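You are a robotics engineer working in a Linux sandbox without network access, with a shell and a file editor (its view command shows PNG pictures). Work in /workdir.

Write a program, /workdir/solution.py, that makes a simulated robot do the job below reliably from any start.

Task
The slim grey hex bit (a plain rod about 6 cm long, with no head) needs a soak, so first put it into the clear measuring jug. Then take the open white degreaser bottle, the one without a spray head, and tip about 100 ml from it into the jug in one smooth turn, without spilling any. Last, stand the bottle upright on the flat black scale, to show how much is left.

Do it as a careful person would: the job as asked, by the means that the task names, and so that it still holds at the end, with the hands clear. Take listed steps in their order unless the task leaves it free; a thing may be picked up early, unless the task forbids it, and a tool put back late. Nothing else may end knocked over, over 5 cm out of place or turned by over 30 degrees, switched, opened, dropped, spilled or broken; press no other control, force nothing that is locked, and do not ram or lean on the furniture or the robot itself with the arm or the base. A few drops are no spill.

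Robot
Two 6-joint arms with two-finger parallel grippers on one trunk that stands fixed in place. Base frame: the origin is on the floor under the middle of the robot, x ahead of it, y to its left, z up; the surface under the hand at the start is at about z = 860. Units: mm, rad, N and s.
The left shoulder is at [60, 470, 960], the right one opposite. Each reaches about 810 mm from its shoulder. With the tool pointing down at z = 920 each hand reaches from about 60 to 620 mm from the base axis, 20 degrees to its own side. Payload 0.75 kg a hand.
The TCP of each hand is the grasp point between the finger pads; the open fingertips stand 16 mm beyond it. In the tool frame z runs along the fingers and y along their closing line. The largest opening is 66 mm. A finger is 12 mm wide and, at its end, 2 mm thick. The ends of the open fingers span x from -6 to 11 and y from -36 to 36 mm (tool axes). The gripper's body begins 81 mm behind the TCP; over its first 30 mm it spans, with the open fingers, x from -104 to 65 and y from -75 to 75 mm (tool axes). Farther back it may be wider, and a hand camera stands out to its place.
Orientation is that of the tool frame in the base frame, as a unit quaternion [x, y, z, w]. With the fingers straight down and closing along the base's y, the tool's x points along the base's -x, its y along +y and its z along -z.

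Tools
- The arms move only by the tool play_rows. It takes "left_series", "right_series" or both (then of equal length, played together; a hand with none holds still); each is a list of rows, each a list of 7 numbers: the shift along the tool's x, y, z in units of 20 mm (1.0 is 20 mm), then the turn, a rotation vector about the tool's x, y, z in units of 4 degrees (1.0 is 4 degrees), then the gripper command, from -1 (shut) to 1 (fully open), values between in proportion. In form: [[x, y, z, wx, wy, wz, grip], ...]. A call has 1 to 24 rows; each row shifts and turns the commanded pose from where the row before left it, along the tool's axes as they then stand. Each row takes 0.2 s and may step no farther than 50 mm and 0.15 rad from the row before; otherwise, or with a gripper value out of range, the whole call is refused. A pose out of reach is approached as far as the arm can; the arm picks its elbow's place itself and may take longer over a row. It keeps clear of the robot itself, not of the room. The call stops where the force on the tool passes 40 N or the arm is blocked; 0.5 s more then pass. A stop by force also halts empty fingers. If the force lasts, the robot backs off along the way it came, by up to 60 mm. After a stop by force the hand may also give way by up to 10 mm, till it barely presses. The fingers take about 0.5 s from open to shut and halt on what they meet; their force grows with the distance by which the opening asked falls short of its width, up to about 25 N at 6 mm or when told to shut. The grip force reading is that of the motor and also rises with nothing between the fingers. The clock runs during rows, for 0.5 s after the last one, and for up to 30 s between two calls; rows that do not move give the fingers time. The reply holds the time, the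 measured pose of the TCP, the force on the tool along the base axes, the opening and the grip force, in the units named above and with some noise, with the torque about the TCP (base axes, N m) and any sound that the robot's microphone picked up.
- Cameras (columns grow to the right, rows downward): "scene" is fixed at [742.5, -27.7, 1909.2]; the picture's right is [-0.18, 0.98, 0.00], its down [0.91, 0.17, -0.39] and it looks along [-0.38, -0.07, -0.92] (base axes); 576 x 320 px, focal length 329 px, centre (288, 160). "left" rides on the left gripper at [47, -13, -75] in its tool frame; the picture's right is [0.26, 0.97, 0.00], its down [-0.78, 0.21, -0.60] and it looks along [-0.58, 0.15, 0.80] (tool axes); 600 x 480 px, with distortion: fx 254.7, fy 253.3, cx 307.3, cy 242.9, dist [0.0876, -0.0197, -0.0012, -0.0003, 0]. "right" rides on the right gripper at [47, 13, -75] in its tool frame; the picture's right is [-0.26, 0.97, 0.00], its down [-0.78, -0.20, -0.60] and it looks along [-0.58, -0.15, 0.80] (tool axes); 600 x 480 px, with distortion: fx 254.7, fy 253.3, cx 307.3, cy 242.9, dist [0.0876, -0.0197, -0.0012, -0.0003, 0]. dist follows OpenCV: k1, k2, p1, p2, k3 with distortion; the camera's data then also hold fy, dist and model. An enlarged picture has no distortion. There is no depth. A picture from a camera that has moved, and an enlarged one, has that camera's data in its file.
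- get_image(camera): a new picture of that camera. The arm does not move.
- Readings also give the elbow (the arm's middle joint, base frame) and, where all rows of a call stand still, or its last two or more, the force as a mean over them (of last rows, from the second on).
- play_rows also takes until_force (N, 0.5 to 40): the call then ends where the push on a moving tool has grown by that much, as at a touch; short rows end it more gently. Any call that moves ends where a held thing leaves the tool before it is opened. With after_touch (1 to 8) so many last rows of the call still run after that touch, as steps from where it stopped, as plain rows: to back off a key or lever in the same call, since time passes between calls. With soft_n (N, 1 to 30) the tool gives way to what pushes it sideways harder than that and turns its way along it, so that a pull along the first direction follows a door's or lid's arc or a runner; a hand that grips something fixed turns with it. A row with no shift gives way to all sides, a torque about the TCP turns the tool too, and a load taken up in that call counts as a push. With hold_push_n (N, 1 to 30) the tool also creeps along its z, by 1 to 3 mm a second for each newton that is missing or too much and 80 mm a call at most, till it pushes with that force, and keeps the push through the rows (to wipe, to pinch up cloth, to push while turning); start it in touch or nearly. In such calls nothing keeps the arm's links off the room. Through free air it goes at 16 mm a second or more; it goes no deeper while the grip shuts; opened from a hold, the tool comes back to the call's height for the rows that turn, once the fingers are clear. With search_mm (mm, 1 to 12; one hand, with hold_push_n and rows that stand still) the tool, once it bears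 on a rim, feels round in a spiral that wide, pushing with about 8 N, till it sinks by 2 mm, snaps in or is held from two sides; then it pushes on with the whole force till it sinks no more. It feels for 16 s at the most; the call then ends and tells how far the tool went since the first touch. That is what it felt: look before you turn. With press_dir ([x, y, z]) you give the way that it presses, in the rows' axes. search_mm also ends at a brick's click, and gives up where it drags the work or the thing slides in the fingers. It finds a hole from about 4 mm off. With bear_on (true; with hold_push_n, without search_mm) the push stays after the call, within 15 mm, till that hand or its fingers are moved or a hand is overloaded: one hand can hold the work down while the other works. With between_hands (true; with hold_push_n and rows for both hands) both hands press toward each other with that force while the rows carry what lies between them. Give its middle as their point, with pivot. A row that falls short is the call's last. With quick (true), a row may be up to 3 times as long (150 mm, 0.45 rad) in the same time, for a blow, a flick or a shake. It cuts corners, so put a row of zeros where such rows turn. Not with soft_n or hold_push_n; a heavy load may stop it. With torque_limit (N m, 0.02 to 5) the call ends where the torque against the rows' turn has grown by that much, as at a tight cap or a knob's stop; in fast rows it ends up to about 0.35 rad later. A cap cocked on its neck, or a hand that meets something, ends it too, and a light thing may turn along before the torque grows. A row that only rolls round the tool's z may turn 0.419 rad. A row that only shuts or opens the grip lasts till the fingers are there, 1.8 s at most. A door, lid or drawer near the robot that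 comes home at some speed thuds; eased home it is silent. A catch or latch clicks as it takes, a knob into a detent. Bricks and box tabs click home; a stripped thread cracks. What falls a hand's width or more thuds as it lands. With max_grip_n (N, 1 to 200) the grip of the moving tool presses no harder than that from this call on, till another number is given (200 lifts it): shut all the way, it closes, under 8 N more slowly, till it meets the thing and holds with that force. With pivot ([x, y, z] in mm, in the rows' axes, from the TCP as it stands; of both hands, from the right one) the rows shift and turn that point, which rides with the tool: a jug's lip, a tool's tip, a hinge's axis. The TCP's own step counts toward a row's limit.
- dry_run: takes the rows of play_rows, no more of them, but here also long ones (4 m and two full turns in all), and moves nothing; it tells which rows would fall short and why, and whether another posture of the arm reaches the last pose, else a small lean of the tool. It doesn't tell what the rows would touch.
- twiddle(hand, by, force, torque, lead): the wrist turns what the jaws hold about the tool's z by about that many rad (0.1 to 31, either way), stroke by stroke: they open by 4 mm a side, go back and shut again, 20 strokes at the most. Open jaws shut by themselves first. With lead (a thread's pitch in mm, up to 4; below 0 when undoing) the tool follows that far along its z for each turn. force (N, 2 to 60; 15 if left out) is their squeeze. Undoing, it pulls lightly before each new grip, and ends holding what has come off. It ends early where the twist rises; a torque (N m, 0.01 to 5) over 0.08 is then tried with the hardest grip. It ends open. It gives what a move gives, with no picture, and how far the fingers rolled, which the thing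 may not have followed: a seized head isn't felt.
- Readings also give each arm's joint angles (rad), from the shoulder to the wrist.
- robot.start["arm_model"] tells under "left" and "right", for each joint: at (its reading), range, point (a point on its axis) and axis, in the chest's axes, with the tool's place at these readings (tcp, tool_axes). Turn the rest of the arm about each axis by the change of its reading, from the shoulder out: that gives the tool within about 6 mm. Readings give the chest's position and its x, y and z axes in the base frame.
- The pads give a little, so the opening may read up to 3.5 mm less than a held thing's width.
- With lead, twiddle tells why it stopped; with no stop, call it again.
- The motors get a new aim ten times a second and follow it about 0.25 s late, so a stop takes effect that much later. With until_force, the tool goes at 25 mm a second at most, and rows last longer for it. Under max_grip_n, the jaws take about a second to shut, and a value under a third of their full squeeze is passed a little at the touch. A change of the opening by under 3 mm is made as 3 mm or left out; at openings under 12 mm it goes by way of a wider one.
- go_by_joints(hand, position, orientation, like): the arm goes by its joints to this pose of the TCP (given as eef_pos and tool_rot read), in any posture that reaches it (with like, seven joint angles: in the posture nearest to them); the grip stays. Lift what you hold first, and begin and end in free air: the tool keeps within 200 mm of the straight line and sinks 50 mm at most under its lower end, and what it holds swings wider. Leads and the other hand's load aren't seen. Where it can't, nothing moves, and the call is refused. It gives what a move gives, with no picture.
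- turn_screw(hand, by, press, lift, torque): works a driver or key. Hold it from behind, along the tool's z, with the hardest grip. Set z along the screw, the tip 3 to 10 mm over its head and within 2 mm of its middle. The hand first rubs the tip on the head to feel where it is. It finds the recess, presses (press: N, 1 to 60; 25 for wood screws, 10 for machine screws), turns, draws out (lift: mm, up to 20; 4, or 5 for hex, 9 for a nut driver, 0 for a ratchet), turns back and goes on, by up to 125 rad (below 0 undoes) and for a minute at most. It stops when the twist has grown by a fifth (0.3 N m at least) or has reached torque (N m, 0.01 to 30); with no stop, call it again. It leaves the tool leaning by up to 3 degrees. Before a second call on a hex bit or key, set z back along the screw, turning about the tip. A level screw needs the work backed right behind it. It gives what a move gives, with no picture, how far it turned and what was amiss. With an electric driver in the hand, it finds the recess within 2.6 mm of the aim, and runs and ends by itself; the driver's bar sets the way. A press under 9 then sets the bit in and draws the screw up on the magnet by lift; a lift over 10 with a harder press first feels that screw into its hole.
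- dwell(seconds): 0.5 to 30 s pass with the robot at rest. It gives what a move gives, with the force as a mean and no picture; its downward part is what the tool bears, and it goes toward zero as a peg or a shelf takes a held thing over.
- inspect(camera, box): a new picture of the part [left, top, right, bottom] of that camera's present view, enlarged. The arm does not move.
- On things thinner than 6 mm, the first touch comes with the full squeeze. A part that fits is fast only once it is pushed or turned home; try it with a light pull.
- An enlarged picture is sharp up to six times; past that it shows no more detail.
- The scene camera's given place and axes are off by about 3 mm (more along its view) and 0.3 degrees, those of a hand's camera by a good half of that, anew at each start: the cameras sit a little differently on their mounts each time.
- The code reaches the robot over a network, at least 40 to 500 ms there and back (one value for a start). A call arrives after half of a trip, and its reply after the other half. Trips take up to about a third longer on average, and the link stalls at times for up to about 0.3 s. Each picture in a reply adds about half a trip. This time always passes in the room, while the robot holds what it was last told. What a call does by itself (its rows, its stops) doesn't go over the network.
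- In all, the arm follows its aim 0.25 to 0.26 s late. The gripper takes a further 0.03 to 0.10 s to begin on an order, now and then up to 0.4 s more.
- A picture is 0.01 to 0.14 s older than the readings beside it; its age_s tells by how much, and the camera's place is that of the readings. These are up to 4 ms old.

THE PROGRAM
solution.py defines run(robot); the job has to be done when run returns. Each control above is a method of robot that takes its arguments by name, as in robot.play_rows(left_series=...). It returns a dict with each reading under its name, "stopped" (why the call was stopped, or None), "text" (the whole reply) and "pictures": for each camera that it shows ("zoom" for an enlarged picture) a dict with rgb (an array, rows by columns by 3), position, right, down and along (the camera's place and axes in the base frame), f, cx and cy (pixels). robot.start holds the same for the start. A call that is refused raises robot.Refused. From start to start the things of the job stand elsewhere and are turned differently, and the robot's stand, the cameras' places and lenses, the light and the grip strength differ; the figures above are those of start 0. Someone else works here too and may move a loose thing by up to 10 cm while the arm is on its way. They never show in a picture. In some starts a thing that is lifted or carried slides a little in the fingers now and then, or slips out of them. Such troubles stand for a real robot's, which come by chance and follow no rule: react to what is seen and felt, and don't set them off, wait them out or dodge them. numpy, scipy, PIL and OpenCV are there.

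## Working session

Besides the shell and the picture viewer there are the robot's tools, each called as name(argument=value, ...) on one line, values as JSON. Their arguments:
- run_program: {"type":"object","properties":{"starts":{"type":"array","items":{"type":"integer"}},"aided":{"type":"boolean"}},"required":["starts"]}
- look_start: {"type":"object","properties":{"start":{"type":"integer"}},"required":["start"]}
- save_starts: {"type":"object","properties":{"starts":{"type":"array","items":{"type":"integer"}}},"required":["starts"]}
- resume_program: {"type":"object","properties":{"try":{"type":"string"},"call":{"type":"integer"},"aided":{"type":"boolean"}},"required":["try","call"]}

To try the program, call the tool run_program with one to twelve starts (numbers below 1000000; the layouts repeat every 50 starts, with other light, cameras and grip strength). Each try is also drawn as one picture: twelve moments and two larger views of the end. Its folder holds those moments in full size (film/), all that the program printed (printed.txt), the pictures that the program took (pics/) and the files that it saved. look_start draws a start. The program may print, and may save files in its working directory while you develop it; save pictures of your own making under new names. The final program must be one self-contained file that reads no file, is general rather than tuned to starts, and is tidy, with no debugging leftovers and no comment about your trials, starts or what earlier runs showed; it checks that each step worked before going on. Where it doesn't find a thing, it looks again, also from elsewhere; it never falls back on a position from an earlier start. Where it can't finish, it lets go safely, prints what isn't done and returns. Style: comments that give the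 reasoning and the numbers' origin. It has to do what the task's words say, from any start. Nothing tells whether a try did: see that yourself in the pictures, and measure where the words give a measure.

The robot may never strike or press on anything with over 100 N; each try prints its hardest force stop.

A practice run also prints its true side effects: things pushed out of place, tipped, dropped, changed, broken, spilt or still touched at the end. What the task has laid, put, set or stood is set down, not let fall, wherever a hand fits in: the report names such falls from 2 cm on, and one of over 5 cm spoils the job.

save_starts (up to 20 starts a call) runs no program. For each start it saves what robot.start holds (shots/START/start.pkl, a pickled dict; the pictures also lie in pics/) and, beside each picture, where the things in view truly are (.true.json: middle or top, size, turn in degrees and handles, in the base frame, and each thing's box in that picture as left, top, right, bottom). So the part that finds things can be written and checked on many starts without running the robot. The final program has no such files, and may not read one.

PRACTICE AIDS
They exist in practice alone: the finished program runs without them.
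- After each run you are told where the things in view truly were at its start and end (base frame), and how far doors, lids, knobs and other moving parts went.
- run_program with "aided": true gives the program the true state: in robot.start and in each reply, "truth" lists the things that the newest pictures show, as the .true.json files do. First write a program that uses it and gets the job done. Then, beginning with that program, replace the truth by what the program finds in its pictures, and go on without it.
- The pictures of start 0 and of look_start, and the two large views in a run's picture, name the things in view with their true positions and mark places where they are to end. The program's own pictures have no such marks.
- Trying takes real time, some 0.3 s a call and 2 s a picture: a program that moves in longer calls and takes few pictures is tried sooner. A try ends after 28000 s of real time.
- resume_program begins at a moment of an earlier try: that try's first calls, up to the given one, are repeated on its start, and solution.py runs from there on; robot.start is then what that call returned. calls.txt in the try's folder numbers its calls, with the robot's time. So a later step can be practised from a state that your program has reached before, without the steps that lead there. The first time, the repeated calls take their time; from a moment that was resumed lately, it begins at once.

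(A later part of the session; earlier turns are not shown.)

```bash
cd /workdir && cat src/d_room.py
```

```text
# ------------------------------------------------------------------------------- keeping clear

CLUTTER = 50.0  # the small parts on the bench are no higher
CAMERA_AT = np.array([47.0, 13.0, -75.0])  # on the right hand, in tool axes; mirrored on the left
CAMERA_LOOKS = np.array([-0.58, -0.15, 0.80])


def box_points(low, high, spacing=14):
    """Points on the faces of a box, close enough that nothing on the bench fits between them."""
    lines = [np.linspace(a, b, 2 + int((b - a) / spacing)) for a, b in zip(low, high)]
    points = np.stack(np.meshgrid(*lines), -1).reshape(-1, 3)
    return points[np.any((points == low) | (points == high), axis=1)]


# Rail, motor, cable bracket and the camera (on either side), in tool axes, measured in pictures.
HAND_BODY = np.concatenate([box_points(*box) for box in (
    ((-20, -75, -96), (29, 75, -71)), ((-40, -20, -130), (8, 20, -96)),
    ((-112, -25, -135), (-65, 25, -92)), ((34, -26, -90), (62, 26, -62)))])
# Slices of a finger: z, lowest and highest x, thickness.
FINGER = np.array([(16, -2, 8, 3), (0, -7, 11, 10), (-14, -12, 14, 17), (-30, -18, 22, 22),
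                   (-42, -24, 27, 27), (-55, -27, 27, 28)], float)
BOTTLE_SKIN = np.concatenate([ring(bottle_radius(z), z, 14)[0] for z in (*range(2, 135, 14), 140, 155, 172, 188)])


def finger_points(gap):
    return np.array([(x, side * (gap / 2 + out), z) for z, low, high, thick in FINGER
                     for x in (low, (low + high) / 2, high) for out in (0, thick) for side in (1, -1)])


def arm_balls(arm, joints, carried):
    """Centres and radii of balls that make up hand and arm; `carried` are more points in tool axes."""
    elbow, wrist, tool = arm_points(arm.shoulder, joints)
    hand = place(tool, np.r_[HAND_BODY, carried])
    root = tool.at - 125 * tool.axes[..., 2]
    links = [np.moveaxis(np.linspace(a, b, n), 0, -2) for a, b, n in ((root, wrist, 5), (wrist, elbow, 12))]
    return np.concatenate([hand, *links], -2), np.r_[np.zeros(hand.shape[-2]), [30] * 5, [36] * 12]


def to_segment(radial, height, start, end):
    """The distance to a straight piece of a round body's wall."""
    dr, dz = end[0] - start[0], end[1] - start[1]
    share = np.clip(((radial - start[0]) * dr + (height - start[1]) * dz) / (dr * dr + dz * dz), 0, 1)
    return np.hypot(radial - start[0] - share * dr, height - start[1] - share * dz)


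def to_box(points, low, high):
    return norm(np.maximum(np.maximum(low - points, points - high), 0))


# An obstacle is a function that gives the distances of points from it.

def jug_obstacle(jug, hollow=False):
    def distance(points):
        local = (points - jug.at) @ jug.axes
        radial, height = norm(local[..., :2]), local[..., 2]
        wall = to_segment(radial, height, (JUG_BASE, 0), (JUG_RIM, JUG_HEIGHT)) - 1
        handle = to_box(local, np.array([JUG_RIM - 4, -JUG_HANDLE_HALF, 25]),
                        np.array([JUG_HANDLE_END, JUG_HANDLE_HALF, 135]))
        if hollow:
            return np.minimum(wall, handle)
        inside = radial < JUG_BASE + (JUG_RIM - JUG_BASE) * height / JUG_HEIGHT
        spout = to_box(local, np.array([-JUG_SPOUT_END, -12, 120]), np.array([-JUG_BASE, 12, JUG_HEIGHT]))
        return np.minimum(np.where(inside, height - JUG_HEIGHT, wall), np.minimum(handle, spout))
    return distance


def bottle_obstacle(bottle):
    corners = [(BOTTLE_RADIUS, 0), (BOTTLE_RADIUS, 132), (FLANGE_RADIUS, 164), (FLANGE_RADIUS, BOTTLE_HEIGHT),
               (0, BOTTLE_HEIGHT)]

    def distance(points):
        radial, height = norm((points - bottle.at)[..., :2]), points[..., 2] - bottle.at[2]
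        wall = np.min([to_segment(radial, height, a, b) for a, b in zip(corners, corners[1:])], 0)
        return np.where(radial < bottle_radius(height), -wall, wall)
    return distance


def balls_obstacle(centres, radii):
    """The other arm, or all that it sweeps; 15 mm more, as the robot shuns its own parts."""
    tree = cKDTree(centres.reshape(-1, 3))
    sizes = np.r_[np.broadcast_to(radii, centres.shape[:-1]).ravel(), 0]

    def distance(points):
        gaps, nearest = tree.query(points, distance_upper_bound=130)
        return gaps - sizes[nearest] - 15
    return distance


def floor_obstacle(height):
    return lambda points: points[..., 2] - BENCH - height


def far_side_obstacle(scale):
    """Tall things stand behind the scale, and the camera's mast stands at the robot's middle."""
    return lambda points: np.minimum(scale.at[0] + 135 - points[..., 0], norm(points[..., :2]) - 90)


def clearance(arm, joints, carried, obstacles):
    """For each posture, the least distance of hand, arm and load from the obstacles."""
    centres, radii = arm_balls(arm, joints, carried)
    return np.min([(obstacle(centres) - radii).min(-1) for obstacle in obstacles], 0)


def joint_path(*stations):
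    """Evenly through the given postures, in steps that move the hand by about a centimetre."""
    return np.concatenate([np.linspace(a, b, 2 + int(norm((b - a) * [50, 50, 35, 20, 20, 10])))
                           for a, b in zip(stations, stations[1:])])


def free_way(arm, start, goal, carried, obstacles):
    """A path between two postures: direct if that is clear, else with the arm raised at either end."""
    ends = clearance(arm, np.array([start, goal]), carried, obstacles)
    raised = lambda joints, by: np.maximum(joints - [0, by, by / 3, 0, 0, 0], np.minimum(joints, JOINT_RANGE[0] + 0.15))
    for first, last in sorted(itertools.product((0, 0.2, 0.45, 0.8), repeat=2), key=sum):
        path = joint_path(start, raised(start, first), raised(goal, last), goal)
        gaps, at = clearance(arm, path, carried, obstacles), arm.tool(path).at
        needed = np.minimum(ends[0] + norm(at - at[0]) / 10, ends[1] + norm(at - at[-1]) / 10) - 2
        if np.all(gaps > np.minimum(needed, 30)):
            return path
    return None


def combinations(**choices):
    """Every combination of the choices, as one array for each."""
    return [grid.ravel() for grid in np.meshgrid(*choices.values(), indexing="ij")]


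def viewpoints(arm, eyes, target, obstacles):
    """Postures with the camera at one of the eyes and the target in the part of the picture that the
    fingers leave free, the best first."""
    mirror = np.array([1, -1 if arm.side == "left" else 1, 1])
    index, swing, pitch, roll = combinations(
        index=np.arange(len(eyes)), swing=np.radians(np.arange(-180, 180, 20)),
        pitch=np.radians([0, 15, 30, 45, 60, 75, 90]), roll=(0, np.pi))
    axes = tool_axes(heading_of(target - arm.shoulder) + swing, pitch, roll)
    sight = np.einsum("ni,nij->nj", unit(target - eyes[index]), axes)
    joints = arm.solve(Pose(eyes[index] - axes @ (CAMERA_AT * mirror), axes))
    off = np.degrees(np.arccos(sight @ unit(CAMERA_LOOKS * mirror + [0.15, 0, 0.1])))
    fit = arm.reaches(joints, 0.12) & (off < 17)
    if not fit.any():
        return []
    gaps = clearance(arm, joints[fit], finger_points(FULL_GAP), obstacles)
    merit = np.minimum(gaps, 25) - off[fit] / 3 - norm(joints[fit] - PARKED)
    return [joints[fit][k] for k in np.argsort(-merit) if gaps[k] > 10]


# ------------------------------------------------------------------------ ways to hold and move

BIT_OPENING = 28.0  # 8 mm to spare on each side of the bit, and narrow enough for the jug
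Grip = namedtuple("Grip", "arm path held")  # the path ends at the thing; held is its pose in tool axes
HELD_GAPS = {"bit": (6, 15), "bottle": (22, 31)}  # their widths, less what the pads give


def relative(pose, frame):
    return Pose((pose.at - frame.at) @ frame.axes, frame.axes.T @ pose.axes)


def tool_for(poses, held):
    """The tool poses that bring a held thing to the given poses."""
    axes = poses.axes @ held.axes.T
    return Pose(poses.at - axes @ held.at, axes)


def bit_points(held):
    return place(held, box_points((-BIT_LENGTH / 2, -6, 0), (BIT_LENGTH / 2, 6, BIT_THICKNESS)))


def bit_grips(arm, bit, obstacles):
    """The best grips across the bit with the fingertips on the bench, as (merit, grip). The tool may
    lean along the bit, for reach and to keep its wide rail away from the jug and the bottle."""
    flip, swing, pitch, roll, cant, along = combinations(
        flip=(0, np.pi), swing=np.radians([0, -12, 12, -24, 24]), pitch=np.radians([90, 75, 62, 48]),
        roll=(0, np.pi), cant=np.radians([0, -12, 12]), along=(-18, 0, 18))
    heading = heading_of(bit.axes[:, 0]) + flip
    axes = turn(level(heading) * cant[:, None]) @ tool_axes(heading + swing, pitch, roll)
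    fingers = finger_points(BIT_OPENING)
    at = bit.at + along[:, None] * level(heading) - axes @ [3, 0, 11]  # the middle of the pads' ends
    at[:, 2] = BENCH - (axes[:, 2] @ fingers.T).min(1)
    backs = np.linspace(70, 0, 8)[:, None]
    paths = arm.solve(Pose(at[:, None] - backs * axes[:, None, :, 2], axes[:, None].repeat(len(backs), 1)))
    under_body = at[:, 2] - BENCH + (axes[:, 2] @ HAND_BODY.T).min(1)
    grips = []
    for k in np.flatnonzero(arm.reaches(paths).all(1) & (under_body > 10)):
        gap = clearance(arm, paths[k, ::2][::-1], fingers, obstacles).min()
        gap = min(gap, clearance(arm, paths[k, -1], fingers, obstacles))
        # Leaning, and gripping the near end, lets the bit hang deepest in the jug.
        hang = np.cos(pitch[k]) * (BIT_LENGTH / 2 - along[k])
        merit = min(gap, 25) + min(under_body[k], 25) / 3 + hang / 8 - 20 * abs(swing[k]) - 35 * abs(cant[k])
        if gap > 6 and arm.can_follow(paths[k]):
            lying = Pose(bit.at, about(2, heading[k] + swing[k]))  # the pads turn it into line with them
            grips.append((merit, Grip(arm, paths[k], relative(lying, Pose(at[k], axes[k])))))
    return sorted(grips, key=lambda grip: -grip[0])[:6]


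def way_into_jug(grip, jug, obstacles):
    """A path from over the jug straight down into it, as deep as the hand fits; or None."""
    arm, carried = grip.arm, np.r_[finger_points(20), bit_points(grip.held)]
    swing, pitch, aside, ahead = combinations(swing=np.radians(np.arange(-180, 180, 20)), pitch=np.radians([90, 80, 68, 58]),
                                              aside=(0, -12, 12), ahead=(0, 12))
    radial = heading_of(jug.at - arm.shoulder)
    axes = turn(level(radial + np.pi / 2) * (pitch - np.pi / 2)[:, None]) @ tool_axes(radial + swing, np.pi / 2, 0)
    middle = jug.at + aside[:, None] * axes[..., 0] * [1, 1, 0] + ahead[:, None] * level(radial)
    lowest = (axes[:, 2] @ carried.T).min(1)
    obstacles = obstacles + [jug_obstacle(jug, hollow=True)]
    for depth in (52, 38, 22, 5):
        heights = np.linspace(JUG_HEIGHT + 25 - lowest, JUG_HEIGHT - depth, 14).T[..., None]
        paths = arm.solve(Pose(middle[:, None] + heights * UP, axes[:, None].repeat(14, 1)))
        usable = np.flatnonzero(arm.reaches(paths).all(1))
        if len(usable):
            gaps = clearance(arm, paths[usable][:, [4, 7, 10, 13]], carried, obstacles).min(1)
            best = np.argmax(np.minimum(gaps, 16) - 2 * np.abs(swing[usable]))
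            if gaps[best] > 11 and arm.can_follow(paths[usable[best]]):
                return paths[usable[best]]
    return None


# The bottle is 70 mm wide and the jaws open 66, so it is taken by the neck, from the side and with
# the camera on top. The pads go between the ring (172 mm up) and the lip (188 mm), so that they
# lie flat and stay dry. A pose of the held bottle has its x along the tool's heading.
NECK_GRIP_HEIGHT = 179.3
NECK_IN_TOOL = np.array([2.3, 0.0, 7.0])  # the pads' middle, near enough the tips to clear the ring
CARRY_HEIGHT = CLUTTER + 15
# The heading is given as a swing from the line to the shoulder. Its sign cannot change while the
# bottle is held: at no swing a joint would have to pass its stop.
SWINGS = np.radians([25, 18, 35, 48, 62])
Hold = namedtuple("Hold", "arm sign held")


def neck_hold(pitch):
    axes = tool_axes(0.0, pitch, np.pi)
    return relative(Pose(np.zeros(3), np.eye(3)), Pose(NECK_GRIP_HEIGHT * UP - axes @ NECK_IN_TOOL, axes))


def upright(arm, feet, swings):
    return Pose(feet, about(2, heading_of(feet - arm.shoulder) + swings))


def bottle_load(held):
    return np.r_[finger_points(2 * NECK_RADIUS), place(held, BOTTLE_SKIN)]


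def neck_path(arm, foot, swing, held, back=75):
    """The straight way of the open hand to the neck of a bottle that stands there."""
    end = tool_for(upright(arm, foot, swing), held)
    return arm.solve(between(shifted(end, -back * end.axes[:, 2] + 0.15 * back * UP), end))


def standing_paths(hold, foot, obstacles):
    """The swings at which the hand can take the bottle from there or leave it there, with their paths."""
    (arm, sign, held), options = hold, []
    for swing in sign * SWINGS:
        path = neck_path(arm, foot, swing, held)
        lifted = arm.solve(tool_for(upright(arm, foot * [1, 1, 0] + (BENCH + CARRY_HEIGHT) * UP, swing), held))
        if arm.can_follow(path) and arm.reaches(lifted):
            gap = clearance(arm, path, finger_points(FULL_GAP), obstacles).min()
            if gap > 10:
                options.append((min(gap, 25) + 50 * min(lifted[2], 1.05), swing, path))  # room, and a bent elbow
    return [option[1:] for option in sorted(options, key=lambda option: -option[0])]


def carry_path(arm, held, start, end, obstacles):
    """A path for the upright bottle between two (foot, swing) states: straight if that is clear,
    else with the least detour, and only as the last resort up over the jug."""
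    (a, swing_a), (b, swing_b) = start, end
    across = np.cross(UP, unit(b - a))
    routes = [[a, a + share * (b - a) + side * across, b]
              for side in (0, 50, -50, 100, -100, 160, -160, 230, -230) for share in (0.5, 0.2, 0.8)]
    high = (BENCH + JUG_HEIGHT + 35) * UP
    routes.append([a, a * [1, 1, 0] + high, b * [1, 1, 0] + high, b])
    for route in routes:
        feet = np.concatenate([np.linspace(p, q, 2 + int(norm(q - p) / 12)) for p, q in zip(route, route[1:])])
        path = arm.solve(tool_for(upright(arm, feet, np.linspace(swing_a, swing_b, len(feet))), held))
        if arm.can_follow(path, 0.05):
            gaps = clearance(arm, path, bottle_load(held), obstacles)
            if gaps.min() > min(18, gaps[0] - 3, gaps[-1] - 3):
                return path
    return None


# Pouring: the bottle starts upright beside the jug and turns about the tool's heading, so that its
# weight bears on the pads' faces and cannot twist it between them.
Pour = namedtuple("Pour", "jug heading side")
STEEPEST = np.radians(108)
# Tilts in degrees, and the mouth's distance from the jug's axis and its height at each. The flank
# keeps 2 cm from the rim. The mouth ends short of the middle, as the stream carries on, and so high
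# that the gripper's rail, then on end, just clears the rim.
POUR_WAY = np.array([(0, 128, BOTTLE_HEIGHT + CARRY_HEIGHT), (30, 78, 252), (45, 42, 249), (56, 18, 243),
                     (70, 15, 230), (90, 15, 220)]).T
# The turn is one call of 24 rows, so that it never halts. It goes by about 8 degrees a row while
# nothing can run out, and eases through the last 10. The way back cuts the stream at once.
TIP_PACE = np.interp(np.arange(24), [0, 2, 9.5, 13, 16, 23], [3, 8, 8, 3.2, 1.3, 0.5])
BACK_PACE = np.interp(np.arange(24), [0, 1, 17, 23], [3, 5, 5, 1])


def pouring(pour, tilts):
    """The bottle's poses at these tilts."""
    tilts = np.asarray(tilts, float)[..., None]
    toward = level(pour.heading + pour.side * np.pi / 2)
    short, height = (np.interp(np.degrees(tilts), POUR_WAY[0], column) for column in POUR_WAY[1:])
    mouth = pour.jug.at - short * toward + height * UP
    axes = turn(np.cross(UP, toward) * tilts) @ about(2, pour.heading)
    return Pose(mouth - BOTTLE_HEIGHT * axes[..., 2], axes)


def pour_start(arm, pour):
    """The (foot, swing) state in which a pour begins and ends."""
    foot = pouring(pour, 0.0).at
    return foot, pour.heading - heading_of(foot - arm.shoulder)


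def pours(hold, jug, obstacles):
    """The pours that can be made with this hold, each with its whole path, the best first."""
    (arm, sign, held), options = hold, []
    for swing, side in itertools.product(sign * np.radians([20, 30, 42, 55, 70]), (1, -1)):
        pour = Pour(jug, heading_of(jug.at - arm.shoulder) + swing, side)
        path = arm.solve(tool_for(pouring(pour, np.linspace(0, STEEPEST, 30)), held))
        if arm.can_follow(path, 0.09) and pour_start(arm, pour)[1] * sign > 0:
            gap = clearance(arm, path, bottle_load(held), obstacles).min()
            if gap > 10:
                options.append((min(gap, 20) - norm(pour_start(arm, pour)[0] - arm.pose.at) / 40, pour, path))
    return [option[1:] for option in sorted(options, key=lambda option: -option[0])]
```

```bash
cd /workdir && sed -n 1,330p src/e_job.py
```

```text
# -------------------------------------------------------------------------------------- the job

FINDERS = {"bit": find_bit, "jug": find_jug, "scale": find_scale, "bottle": find_bottle}
WORK_AREA = (180, -520), (800, 480)  # where a hand could take or leave a thing
WANTED = 100.0  # ml
# The bottle is turned so far that this much more would run out in the end: the flow then has
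# slowed to some ml a second when the jug has its share, and a degree of error does not stop it.
SURPLUS = 65.0
CUT_OFF = 0.3  # s for which the stream runs on after the order to turn back has arrived
ATTEMPTS = 7


def area_round(pose, half):
    return pose.at[:2] - half, pose.at[:2] + half


def over(foot):
    """The place of the bottle's foot when it is carried above that spot."""
    return np.r_[foot[:2], BENCH + CARRY_HEIGHT]


def free_of_fingers(view, arm):
    """1 where the fingers do not cover a hand camera's picture."""
    free, fingers = np.ones(view.rgb.shape[:2], np.float32), finger_points(arm.gap)
    for side in (1, -1):
        pixels = view.project(place(arm.pose, fingers[(fingers[:, 1] * side > 0) & (fingers[:, 2] > -45)]))
        cv2.fillConvexPoly(free, cv2.convexHull(np.clip(pixels, -9000, 9000).astype(np.int32)), 0)
    return free


def camera_error(view, arm):
    """How far a hand's camera sits from its given place, by where the fingers show in it; or None."""
    fits = [fit_edges(view, lambda eye: finger_outline(arm.gap), shifted(arm.pose, arm.pose.axes @ [x, y, 0]),
                      (2, 2, 2, 0, 0, 0), reach=2) for x, y in itertools.product((0, -2, 2), repeat=2)]
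    fingers, share = max(fits, key=lambda fit: fit[1])
    NOTE("mount", (arm.pose.at - fingers.at) @ fingers.axes, share)
    return (arm.pose.at - fingers.at) @ fingers.axes if share > 0.6 else None


class Job:
    def __init__(self, robot):
        self.robot = robot
        self.arms = [Arm(robot, "left"), Arm(robot, "right")]
        self.scene = View(robot.start["pictures"]["scene"])
        self.map = None
        self.things = {}  # where each thing last stood
        self.holding = None  # the name of the thing that a hand holds now
        self.grip = None  # and the grip on it
        self.swing = 0.0  # of the hand that holds the bottle
        self.bit_is_in = False
        self.fill = None  # ml in the bottle before the pour
        self.poured = None  # ml in the jug after it
        self.bottle_is_weighed = False

    def work(self):
        """Does whatever is still to do, from a fresh look at the bench."""
        self.survey()
        if not self.bit_is_in:
            self.put_bit_in_jug()
        if self.poured is None:
            self.pour()
        self.stand_bottle_on_scale()

    def undone(self):
        steps = {"the bit is not in the jug": self.bit_is_in,
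                 "the degreaser is not poured": self.poured is not None,
                 f"the jug holds {self.poured or 0:.0f} ml": self.poured is None or abs(self.poured - WANTED) < 20,
                 "the bottle is not on the scale": self.bottle_is_weighed}
        return [words for words, done in steps.items() if not done]

    # ---- looking

    def zoom(self, camera, box):
        return self.robot.inspect(camera=camera, box=box)["pictures"]["zoom"]

    def scene_zoom(self, point, radius):
        return View(self.zoom("scene", self.scene.box_round(point, radius)))

    def hand_zoom(self, arm, view, point, radius):
        return arm.view(self.zoom(arm.side, view.box_round(point, radius)))

    def look(self, arm):
        """A picture from a hand, which also corrects where the hand is believed to be."""
        picture = self.robot.get_image(camera=arm.side)["pictures"][arm.side]
        if arm.mount is None:
            arm.mount = camera_error(arm.view(picture), arm)
        view = arm.view(picture)
        found = self.map.locate(view, 0.4 if arm.sightings else 1.0)
        NOTE("look", arm.side, *((found[0], np.degrees(turn_of(found[1]))) if found else ("NOT LOCATED",)))
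        LOOK(self, arm, view, found)
        if found is not None:
            shift, rotation = found
            pose = arm.pose
            arm.sighted_at(Pose(view.at + shift + rotation @ (pose.at - view.at), rotation @ pose.axes))
        return arm.view(picture)

    def overview(self):
        """The work area through the scene camera's zoom, with the arms out of the way."""
        for arm in self.arms:
            self.park(arm)
        whole = View(self.robot.get_image(camera="scene")["pictures"]["scene"])
        wanted, size = whole.project(Sheet(*WORK_AREA, 30).points()), whole.size // 3 + [10, 6]
        corners = itertools.product(*(np.linspace(0, end, 3).astype(int) for end in whole.size - size))
        return stitch(whole, [View(self.zoom("scene", [*map(int, corner), *map(int, corner + size)]))
                              for corner in corners
                              if np.all((wanted > corner) & (wanted < corner + size), -1).sum() > 5])

    def survey(self):
        """Maps the bench and finds the things; the hands look for what the scene camera misses."""
        overview = self.overview()
        self.map = BenchMap(overview)
        needless = {"bit"} if self.bit_is_in or self.holding == "bit" else set()
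        missing = self.find_all(overview, [name for name in FINDERS if name not in needless])
        for heading, arm in itertools.product((0.75, 1.15, 0.4), self.arms):
            if missing:
                missing = self.find_all(self.look_from_above(arm, heading), missing)
                self.park(arm)
        if missing:
            raise Trouble("could not find the " + " or the ".join(missing))
        self.bit_is_in = self.bit_is_in or not needless and self.is_in_jug(self.things["bit"])

    def find(self, name, view, area):
        """The thing's pose, or None. The bottle may stand on the scale as well as on the bench."""
        if name == "bottle" and "scale" in self.things:
            scale = self.things["scale"]
            bottle = find_bottle(view, area_round(scale, 130), SCALE_TOP)
            if bottle is not None and np.all(np.abs(relative(bottle, scale).at[:2]) < SCALE_HALF):
                return bottle
        return FINDERS[name](view, area)

    def find_all(self, view, names):
        """Notes the named things that the view shows, and returns the other names."""
        missing = []
        for name in names:
            pose = self.find(name, view, WORK_AREA)
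            if pose is None:
                missing.append(name)
            else:
                self.things[name] = pose
        return missing

    def is_in_jug(self, bit):
        return bit is not None and norm(bit.at - self.things["jug"].at) < JUG_BASE

    def look_from_above(self, arm, heading, posture=LOOKING_DOWN):
        """A look at the bench from above everything on it, turned inward by the heading."""
        self.travel(arm, (posture + [heading, 0, 0, 0, 0, 0]) * (MIRROR if arm.side == "left" else 1))
        return self.look(arm)

    def calibrate(self, arm):
        """Before a hand goes near anything. It takes two unlike postures to tell the joints' errors
        from the shoulder's; for the second the tool is level, as it is for the bottle."""
        for heading, posture in itertools.product((0.8, 1.1, 0.55), (LOOKING_DOWN, LOOKING_AHEAD)):
            if len(arm.sightings) < 2:
                self.look_from_above(arm, heading, posture)
        if len(arm.sightings) < 2:
            raise Trouble(f"the {arm.side} hand's camera does not recognise the bench")

    def still_there(self, name, view):
        """Whether the view shows the thing; it is trouble if it shows it in a new place."""
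        known = self.things[name]
        CHECK(name, view, known)
        if name != "bit" and shows_in_place(view, known, {"jug": jug_outline, "bottle": bottle_outline}[name]):
            return True
        seen = self.find(name, view, area_round(known, 170))
        if seen is None:
            return False
        if norm((seen.at - known.at)[:2]) > 10:
            self.things[name] = seen
            raise Trouble(f"the {name} is no longer where it was")
        return True

    def seen_from_above(self, name):
        return self.still_there(name, self.scene_zoom(self.things[name].at + 70 * UP, 200))

    def check_tall_things(self, but=None):
        for name in ("jug", "bottle"):
            if name not in (but, self.holding):
                self.seen_from_above(name)

    def confirm(self, name, hand_view):
        """Just before a hand closes in on a thing: it has to be seen, and its tall neighbours unmoved."""
        self.check_tall_things(but=name)
        if not (self.still_there(name, hand_view) or self.seen_from_above(name)):
            raise Trouble(f"the {name} is not to be seen")

    # ---- moving

    def other(self, arm):
        return self.arms[1 - self.arms.index(arm)]

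    def obstacles(self, arm, but=()):
        """All that an arm has to avoid, leaving out the named things and the one in hand."""
        other = self.other(arm)
        found = [balls_obstacle(*arm_balls(other, other.joints, finger_points(FULL_GAP)))]
        for name, shape in (("jug", jug_obstacle), ("bottle", bottle_obstacle), ("scale", far_side_obstacle)):
            if name in self.things and name not in but and name != self.holding:
                found.append(shape(self.things[name]))
        if self.holding == "bottle" and self.grip.arm is other:
            found.append(balls_obstacle(place(other.pose, bottle_load(self.grip.held)), 5))
        return found

    def travel(self, arm, goal):
        """A free move. A hand that has not yet been located stays over all that can stand here."""
        arm.back_out()
        carried = finger_points(arm.gap)
        if self.holding == "bit" and self.grip.arm is arm:
            carried = np.r_[carried, bit_points(self.grip.held)]
        floor = floor_obstacle(CLUTTER - 20 if arm.sightings else BOTTLE_HEIGHT)
        path = free_way(arm, arm.joints, goal, carried, self.obstacles(arm) + [floor])
        if path is None:
            raise Trouble(f"the {arm.side} arm finds no free way")
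        arm.follow(path, 30)

    def park(self, arm):
        if np.abs(PARKED - arm.joints).max() > 0.15:
            self.travel(arm, PARKED)

    def recover(self):
        """After trouble: finds out what is still held, stands the bottle down and frees the hands."""
        if self.holding:
            self.grip.arm.grip(0)
            if not HELD_GAPS[self.holding][0] < self.grip.arm.gap < HELD_GAPS[self.holding][1]:
                self.holding = None
        if self.holding == "bottle":
            self.park(self.other(self.grip.arm))
            self.stand_bottle_at(self.free_spot([self.hold()], self.held_pose().at)[1])
        for arm in self.arms:
            if self.holding and self.grip.arm is arm:
                arm.back_out()
            else:
                arm.grip(min(arm.gap + 12, FULL_GAP))
                arm.back_out()
                arm.grip(FULL_GAP)

    def let_go(self):
        """The end of a job that could not be finished: nothing stays in the hands."""
        self.recover()
        if self.holding == "bit":
            arm = self.grip.arm
            self.travel(arm, self.grip.path[0])
            arm.way_out = arm.pose
            arm.line_to(arm.tool(self.grip.path[-1]), step=8)
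            self.holding = None
            self.recover()
        for arm in self.arms:
            self.park(arm)

    def check_held(self):
        low, high = HELD_GAPS[self.holding]
        if not low < self.grip.arm.gap < high:
            lost, self.holding = self.holding, None
            raise Trouble(f"the {lost} is not in the fingers")

    # ---- the bit

    def put_bit_in_jug(self):
        if self.holding is None:
            self.take_bit()
        arm, jug = self.grip.arm, self.things["jug"]
        path = way_into_jug(self.grip, jug, self.obstacles(arm, but=["jug"]))
        if path is None:
            raise Trouble("the hand does not reach into the jug")
        self.travel(arm, path[0])
        self.confirm("jug", self.look(arm))
        arm.way_out = arm.tool(path[0])
        arm.line_to(arm.way_out, within=3)
        self.check_held()
        arm.line_to(arm.tool(path[-1]), step=10)
        self.check_held()
        arm.grip(22)
        self.holding = None
        arm.back_out()
        arm.grip(FULL_GAP)
        close = self.hand_zoom(arm, self.look(arm), jug.at, 70)
        self.park(arm)
        # Against the jug's wall the bit is hard to make out; then it must at least lie nowhere else.
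        if not self.is_in_jug(find_bit(close, area_round(jug, 75), least=0.45)):
            stray = find_bit(self.overview(), WORK_AREA)
            if stray is not None and not self.is_in_jug(stray):
                raise Trouble("the bit has missed the jug")
        self.bit_is_in = True

    def take_bit(self):
        options = [option for arm in self.arms for option in bit_grips(arm, self.things["bit"], self.obstacles(arm))]
        for _, grip in sorted(options, key=lambda option: -option[0]):
            if way_into_jug(grip, self.things["jug"], self.obstacles(grip.arm, but=["jug"])) is not None:
                break
        else:
            raise Trouble("no hand can bring the bit to the jug")
        arm = grip.arm
        above, down = arm.tool(grip.path[0]), arm.tool(grip.path[-1])
        NOTE("bit grip", arm.side, _, down.axes[:, 2], down.axes[:, 0])
        self.calibrate(arm)
        self.travel(arm, grip.path[0])
        self.confirm("bit", self.look(arm))
        arm.grip(BIT_OPENING)
        arm.way_out = above
        arm.line_to(above, within=3)
        arm.line_to(shifted(down, 12 * UP), step=12, within=1.5)
        # The joints are soft: aiming 2 mm into the bench just rests the fingertips on it.
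        arm.line_to(shifted(down, -2 * UP), step=4, pressing=True)
        arm.grip(0)
        NOTE("bit gap", arm.gap, arm.pose.at - down.at, arm.reading("force"))
        self.grip, self.holding = grip, "bit"
        arm.line_to(shifted(down, 12 * UP))
        arm.back_out()
        self.check_held()

    # ---- handling the bottle

    def holds(self):
        """Every way to hold the bottle; a level tool is best, as it keeps the pads flat on the neck."""
        return [Hold(arm, sign, neck_hold(pitch)) for pitch in (0.0, 0.2) for arm in self.arms for sign in (1, -1)]

    def hold(self):
        return Hold(self.grip.arm, np.sign(self.swing), self.grip.held)

    def ways_to_neck(self, hold, foot):
        return standing_paths(hold, foot, self.obstacles(hold.arm, but=["bottle"]))

    def free_spot(self, givers, near, takers=None):
        """The nearest spot of bare bench on which one of the givers can stand the bottle, and from
        which one of the takers can have it, as (giver, spot)."""
        sheet, bare = self.map.sheet, self.map.wood.copy()
        for name, radius in (("bit", 45), ("bottle", 50)):  # they have left their places
            if name in self.things:
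                bare |= norm(sheet.xy - self.things[name].at[:2]) < radius
```

```bash
cd /workdir && sed -n '331,$p' src/e_job.py; cat src/f_run.py; cat dev/dbg.py
```

```text
        room = cv2.distanceTransform(bare.astype(np.uint8), cv2.DIST_L2, 5) * sheet.step
        points = sheet.points()
        usable = (room > BOTTLE_RADIUS + 6) & (jug_obstacle(self.things["jug"])(points + 100 * UP) > BOTTLE_RADIUS + 25)
        merit = np.where(usable, 2 * np.minimum(room, 65) - norm(points - near), -np.inf)
        for cell in sheet.peaks(merit, 40, 30):
            for giver in givers:
                if usable[cell] and self.ways_to_neck(giver, points[cell]):
                    if takers is None or any(self.ways_to_neck(taker, points[cell]) for taker in takers):
                        return giver, points[cell]
        raise Trouble("there is no free spot to stand the bottle on")

    def fetch_bottle(self, suitable):
        """Gets the bottle into the first of these holds that can take it. If none can, another
        hold first brings it to where one of them does."""
        middle = np.mean([self.things[name].at for name in ("jug", "bottle")], 0)
        if self.holding is None and not any(self.ways_to_neck(hold, self.things["bottle"].at) for hold in suitable):
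            givers = [hold for hold in self.holds() if self.ways_to_neck(hold, self.things["bottle"].at)]
            giver, spot = self.free_spot(givers, middle, suitable)
            self.take_bottle([giver])
            self.stand_bottle_at(spot)
        elif self.holding == "bottle":
            self.stand_bottle_at(self.free_spot([self.hold()], middle, suitable)[1])
        self.take_bottle(suitable)

    def measure_bottle(self, arm, view, guess):
        """The bottle's pose, tilt included, as a hand's camera sees it, and the close picture."""
        close = self.hand_zoom(arm, view, guess.at + 150 * guess.axes[:, 2], 55)
        bottle, share = guess, 0.0
        for picture, reach in ((view, 6), (close, 2.5)):
            bottle, share = fit_edges(picture, bottle_outline, bottle, (5, 5, 5, 0.05, 0.05, 0), reach,
                                      hinge=FLANGE_HEIGHT, free=free_of_fingers(picture, arm))
        NOTE("bottle fit", bottle.at + 179 * bottle.axes[:, 2] - guess.at - 179 * guess.axes[:, 2], np.degrees(bottle.axes[:2, 2]), share)
        if share < 0.6:
            raise Trouble(f"the bottle is not where the {arm.side} hand expects it")
        return bottle

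    def take_bottle(self, holds):
        foot = self.things["bottle"].at
        hold, ways = next(((hold, ways) for hold in holds if (ways := self.ways_to_neck(hold, foot))), (None, None))
        if hold is None:
            raise Trouble("no hand reaches the bottle's neck")
        arm, (swing, path) = hold.arm, ways[0]
        NOTE("take bottle", arm.side, np.degrees(swing), hold.held.axes[2])
        self.park(self.other(arm))
        self.calibrate(arm)
        self.travel(arm, path[0])
        self.confirm("bottle", self.look(arm))
        arm.way_out = arm.tool(path[0])
        bottle = upright(arm, foot, swing)
        # Each look from nearer corrects the last; the pads have only 1.5 mm to spare up and down.
        for back, within in ((45, 3), (20, 1.5), (0, 1.0)):
            end = tool_for(bottle, hold.held)
            arm.line_to(shifted(end, -back * end.axes[:, 2]), step=10, within=within)
            arm.ease()
            seen = self.measure_bottle(arm, self.look(arm), bottle)
            bottle = shifted(bottle, seen.at - bottle.at + NECK_GRIP_HEIGHT * (seen.axes[:, 2] - UP))
        for _ in range(3):
            miss = tool_for(bottle, hold.held).at - arm.pose.at
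            NOTE("neck miss", miss)
            if abs(miss[2]) < 0.9 and norm(miss) < 2.2:
                break
            arm.line_to(tool_for(bottle, hold.held), within=0.8)
            arm.ease()
        arm.grip(2 * NECK_RADIUS + 12)  # shutting in two steps lets the pads meet the neck slowly
        arm.grip(0)
        NOTE("neck gap", arm.gap, arm.reading("grasp_force"))
        self.grip, self.holding, self.swing = Grip(arm, path, hold.held), "bottle", swing
        self.check_held()
        arm.way_out = None
        self.move_bottle(bottle.at + 14 * UP, within=5)
        self.check_bottle_held()
        self.move_bottle(over(bottle.at))

    def held_pose(self):
        tool = self.grip.arm.pose
        return Pose(tool.at + tool.axes @ self.grip.held.at, tool.axes @ self.grip.held.axes)

    def move_bottle(self, foot, **options):
        arm = self.grip.arm
        arm.line_to(tool_for(upright(arm, foot, self.swing), self.grip.held), **{"step": 10, **options})

    def check_bottle_held(self):
        """Sees how the bottle hangs in the fingers now."""
        self.check_held()
        arm = self.grip.arm
        view = self.look(arm)
        self.grip = self.grip._replace(held=relative(self.measure_bottle(arm, view, self.held_pose()), arm.pose))
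        NOTE("held", relative(arm.pose, self.held_pose()).at, self.held_pose().at, arm.gap)
        TRUTH(self, "held")

    def carry(self, foot, swing):
        arm = self.grip.arm
        self.check_tall_things()
        path = carry_path(arm, self.grip.held, (self.held_pose().at, self.swing), (foot, swing), self.obstacles(arm))
        if path is None:
            raise Trouble("there is no way to carry the bottle")
        arm.follow(path, 14)
        self.swing = swing
        self.check_bottle_held()

    def stand_bottle_at(self, foot):
        """Carries the bottle there, stands it down and draws the hand back."""
        arm, ways = self.grip.arm, self.ways_to_neck(self.hold(), foot)
        if not ways:
            raise Trouble("the hand cannot stand the bottle there")
        if self.held_pose().at[2] < BENCH + CARRY_HEIGHT - 15:
            self.move_bottle(over(self.held_pose().at))
        self.carry(over(foot), ways[0][0])
        if foot[2] > BENCH:
            self.check_scale_under_hand()
        self.move_bottle(foot + 16 * UP, within=2.5)
        # The soft joints turn a few mm too low into a light push. The foot is down when it stays behind.
        for depth in (6, 11, 16):
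            self.move_bottle(foot - depth * UP, step=4, pressing=True)
            NOTE("down", depth, self.held_pose().at - foot, arm.reading("force"))
            if self.held_pose().at[2] > foot[2] - depth + 3.5:
                break
        TRUTH(self, "down")
        arm.ease()
        arm.grip(2 * NECK_RADIUS + 8)
        self.things["bottle"], self.holding = Pose(foot, np.eye(3)), None
        arm.way_out = shifted(arm.pose, -75 * arm.pose.axes[:, 2] + 15 * UP)
        arm.grip(FULL_GAP)
        arm.back_out()

    # ---- the pour

    def measure_fill(self):
        """Looks in through the mouth. The steeper look shows the wall up to 105 mm, the flatter one above."""
        bottle = self.things["bottle"]
        mouth = bottle.at + BOTTLE_HEIGHT * UP
        for arm, (aside, height) in itertools.product(sorted(self.arms, key=lambda arm: norm(arm.shoulder - mouth)),
                                                      ((40, 125), (52, 105))):
            eyes = mouth + aside * level(np.arange(6) * np.pi / 3) + height * UP
            for joints in viewpoints(arm, eyes, mouth, self.obstacles(arm))[:1]:
                self.park(self.other(arm))
                self.travel(arm, joints)
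                view = self.look(arm)
                self.confirm("bottle", view)
                seen = self.measure_bottle(arm, view, bottle)
                fill = read_fill(self.hand_zoom(arm, view, mouth, 20), seen)
                DUMP("fill", self, seen)
                if fill is not None:
                    return fill
        raise Trouble("the degreaser's level is not to be seen in the bottle")

    def watch_posts(self, pour, path):
        """Where the other hand can watch the jug's foot from, clear of all that the pour sweeps."""
        arm, watcher, jug = self.grip.arm, self.other(self.grip.arm), self.things["jug"]
        heading, distance, height = combinations(heading=np.radians(np.arange(0, 360, 15)),
                                                 distance=(190, 240, 290), height=(100, 135))
        eyes = jug.at + distance[:, None] * level(heading) + height[:, None] * UP
        unhidden = level(heading) @ unit(pouring(pour, 0.0).at - jug.at) < 0.5
        unhidden &= level(heading) @ jug.axes[:, 0] < 0.85  # not through the handle
        swept = balls_obstacle(*arm_balls(arm, path[::2], bottle_load(self.grip.held)))
        return viewpoints(watcher, eyes[unhidden], jug.at + 40 * UP,
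                          self.obstacles(watcher) + [lambda points: swept(points) - 15, floor_obstacle(CLUTTER)])

    def pour(self):
        jug = self.things["jug"]
        for arm in sorted(self.arms, key=lambda arm: -norm(arm.shoulder - self.things["bottle"].at)):
            self.park(self.other(arm))
            self.calibrate(arm)
        self.fill = self.fill or self.measure_fill()
        for arm in self.arms:
            self.park(arm)
        suitable = [hold for hold in self.holds() if pours(hold, jug, self.obstacles(hold.arm, but=["bottle"]))]
        self.fetch_bottle(sorted(suitable, key=lambda hold: not self.reaches_pan(hold)))
        arm, watcher = self.grip.arm, self.other(self.grip.arm)
        for pour, path in pours(self.hold(), jug, self.obstacles(arm)):
            if self.watch_posts(pour, path):
                break
        else:
            raise Trouble("there is no room to pour and watch")
        NOTE("pour", arm.side, np.degrees(pour.heading), pour.side, self.fill)
        self.carry(*pour_start(arm, pour))
        for joints in self.watch_posts(pour, path)[:1]:
            self.travel(watcher, joints)
        watcher.ease()
        view = self.look(watcher)
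        jug, share = fit_edges(view, jug_outline, jug, (3, 3, 3, 0.01, 0.01, 0.02), hinge=70, free=free_of_fingers(view, watcher))
        NOTE("watch", view.at - jug.at, jug.at - pour.jug.at, share)
        box = view.box_round(jug.at + 15 * UP, 62)
        gauge = lambda: read_jug(watcher.view(self.zoom(watcher.side, box)), jug)
        period = self.time_of(gauge)
        DUMP("empty", self, jug, view)
        self.check_bottle_held()
        self.move_bottle(pour_start(arm, pour)[0], within=3)
        if not self.seen_from_above("jug") and share < 0.4:
            raise Trouble("the jug is not to be seen")
        self.tip(pour, gauge, period)
        self.park(watcher)

    def turn_bottle(self, pour, tilts):
        arm = self.grip.arm
        arm.step_through(arm.solve(tool_for(pouring(pour, tilts), self.grip.held)))
        NOTE("tilt", np.degrees(tilts[-1]), np.degrees(np.arccos(self.held_pose().axes[2, 2])),
             place(self.held_pose(), BOTTLE_HEIGHT * UP[None])[0] - place(pouring(pour, tilts[-1]), BOTTLE_HEIGHT * UP[None])[0])

    def time_of(self, look):
        """How long a look takes. Only moves tell the time; their round trip is two thirds of a picture's."""
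        start = self.robot.dwell(seconds=0.5)["t"]
        for _ in range(3):
            look()
        return (self.robot.dwell(seconds=0.5)["t"] - start - 0.5) / (3 + 2 / 3)

    def tip(self, pour, gauge, lag):
        """One turn of the bottle up to the tilt that its fill calls for, and back when the jug has its share."""
        tilt = tilt_keeping(max(self.fill - WANTED - SURPLUS, 10))
        period, volumes = max(lag, 0.45), []
        try:
            self.turn_bottle(pour, tilt * np.cumsum(TIP_PACE) / TIP_PACE.sum())
            for _ in range(int(20 / period)):
                volumes.append(gauge())
                DUMP("pour", self)
                TRUTH(self, "tipped")
                now, flow = trend(volumes, period)
                self.poured = now + flow * (CUT_OFF + lag / 2)
                NOTE("volume", volumes[-1], now, flow, self.poured, lag)
                if self.poured + flow * period / 2 > WANTED:
                    break
                # Before the stream thins out and breaks, the turn goes on a little.
                if WANTED - now > max(18, 4 * flow) and len(volumes) * period > 1.4 and tilt < STEEPEST - 0.03:
                    self.turn_bottle(pour, tilt + np.array([0.01, 0.02, 0.028]))
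                    tilt, volumes = tilt + 0.028, []
                else:
                    time.sleep(period - lag)
        finally:
            self.turn_bottle(pour, np.arccos(self.held_pose().axes[2, 2]) * (1 - np.cumsum(BACK_PACE) / BACK_PACE.sum()))
            NOTE("poured", self.poured or 0, gauge())
            DUMP("pour", self)

    # ---- the scale

    def pan(self):
        scale = self.things["scale"]
        return scale.at + PAN_AHEAD * scale.axes[:, 0] * np.sign(scale.axes[0, 0]) + SCALE_TOP * UP

    def spot_on_pan(self, arm):
        """The pan's middle; at the end of the arm's reach up to 20 mm nearer, which leaves 15 round the foot."""
        back = (arm.shoulder - self.pan()) * [1, 1, 0]
        return self.pan() + unit(back) * np.clip(norm(back) - 680, 0, 20)

    def reaches_pan(self, hold):
        return bool(self.ways_to_neck(hold, self.spot_on_pan(hold.arm)))

    def check_scale_under_hand(self):
        """Hand and bottle hide part of the scale, but had it been moved, wood would show in its place."""
        scale = self.things["scale"]
        view, sheet = self.scene_zoom(scale.at, 200), Sheet(*area_round(scale, 190), 1)
        rgb, valid = sheet.lay(view, view.rgb, SCALE_TOP)
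        inside = np.all(np.abs((sheet.points() - scale.at) @ scale.axes)[..., :2] < SCALE_HALF - 5, -1)
        bared = (wood_mask(rgb, valid, wood_tone(view)) & inside).sum()
        NOTE("scale bared", bared)
        if bared > 600:  # mm2: a shift of about a centimetre
            raise Trouble("the scale is no longer where it was")

    def stands_on_pan(self, bottle):
        return bottle is not None and norm(bottle.at - self.pan()) < 35  # then all of its foot is on it

    def stand_bottle_on_scale(self):
        if self.holding == "bottle" or not self.stands_on_pan(self.things["bottle"]):
            if self.holding is None or not self.reaches_pan(self.hold()):
                self.fetch_bottle([hold for hold in self.holds() if self.reaches_pan(hold)])
            self.stand_bottle_at(self.spot_on_pan(self.grip.arm))
            self.park(self.grip.arm)
        view = self.scene_zoom(self.pan() + 70 * UP, 200)
        if not self.stands_on_pan(find_bottle(view, area_round(self.things["scale"], 130), SCALE_TOP)):
            raise Trouble("the bottle is not to be seen on the scale")
        self.bottle_is_weighed = True


def run(robot):
    job = Job(robot)
    for attempt in range(ATTEMPTS):
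        try:
            if attempt:
                job.recover()
            job.work()
            break
        except (Trouble, robot.Refused) as trouble:
            print(f"Attempt {attempt + 1}: {trouble}")
            NOTE("TROUBLE", str(trouble))
    else:
        try:
            job.let_go()
        except (Trouble, robot.Refused) as trouble:
            print(f"While letting go: {trouble}")
    print("Not done: " + "; ".join(job.undone()) if job.undone() else f"Done, with {job.poured:.0f} ml in the jug.")
    FINISH(job)


import pickle
np.set_printoptions(precision=2,suppress=True,linewidth=200)
LOG=open('log.txt','w')
def NOTE(*a): print(*[np.round(x,2) if not isinstance(x,str) else x for x in a],file=LOG,flush=True)
def LEAD(arm,heading,short): NOTE('   lead',arm.side,'t',arm.reply['t'],heading.astype(int),(short*1000).round(),(arm.lead*1000).round().ravel())
LAST={}
_zoom=Job.zoom
def _z(self,camera,box):
    r=self.robot.inspect(camera=camera,box=box); LAST['r']=r; LAST['cam']=camera; return r['pictures']['zoom']
Job.zoom=_z
def TRUTH(job,tag):
    for t in LAST['r'].get('truth',[]):
        if t['name']=='degreaser bottle': NOTE('   truth',tag,str({k:v for k,v in t.items() if k not in('name','box','size','handles')}),job.held_pose().at+94*job.held_pose().axes[:,2])
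DUMPS=[]
def DUMP(tag,job,*more):
    arm=[a for a in job.arms if a.side==LAST['cam']][0]
    DUMPS.append((tag,dict(arm.view(LAST['r']['pictures']['zoom']).__dict__),[tuple(m) if isinstance(m,Pose) else dict(m.__dict__) for m in more]))
def FINISH(job):
    pickle.dump(DUMPS,open('dumps.pkl','wb'))
    if 'scale' in job.things:
        s=job.things['scale']; v=job.scene_zoom(s.at-85*s.axes[:,0]*np.sign(s.axes[0,0]),45); cv2.imwrite('display.png',v.rgb[...,::-1])
def CHECK(name,view,known): DUMPS.append(('check '+name,dict(view.__dict__),[tuple(known)]))
MOVES=[]
def FORCE(arm): MOVES.append(dict(side=arm.side,t=arm.reply['t'],aim=arm.solve(arm.aim),read=arm.solve(arm.read_pose),force=np.array(arm.reading('force')),moment=np.array(arm.reading('moment')),gap=arm.gap,stopped=arm.reply['stopped']))
LOOKS=[]
def LOOK(job,arm,view,found):
    pose=arm.pose; true=None
    if found is not None: true=(view.at+found[0]+found[1]@(pose.at-view.at),found[1]@pose.axes)
    LOOKS.append(dict(side=arm.side,t=arm.reply['t'],read=arm.solve(arm.read_pose),aim=arm.solve(arm.aim),believed=tuple(pose),true=true,mount=arm.mount.copy(),holding=job.holding,score=job.map.score,n=len(MOVES)))
_FIN=FINISH
def FINISH(job):
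    pickle.dump((MOVES,LOOKS),open('moves.pkl','wb')); _FIN(job)
```

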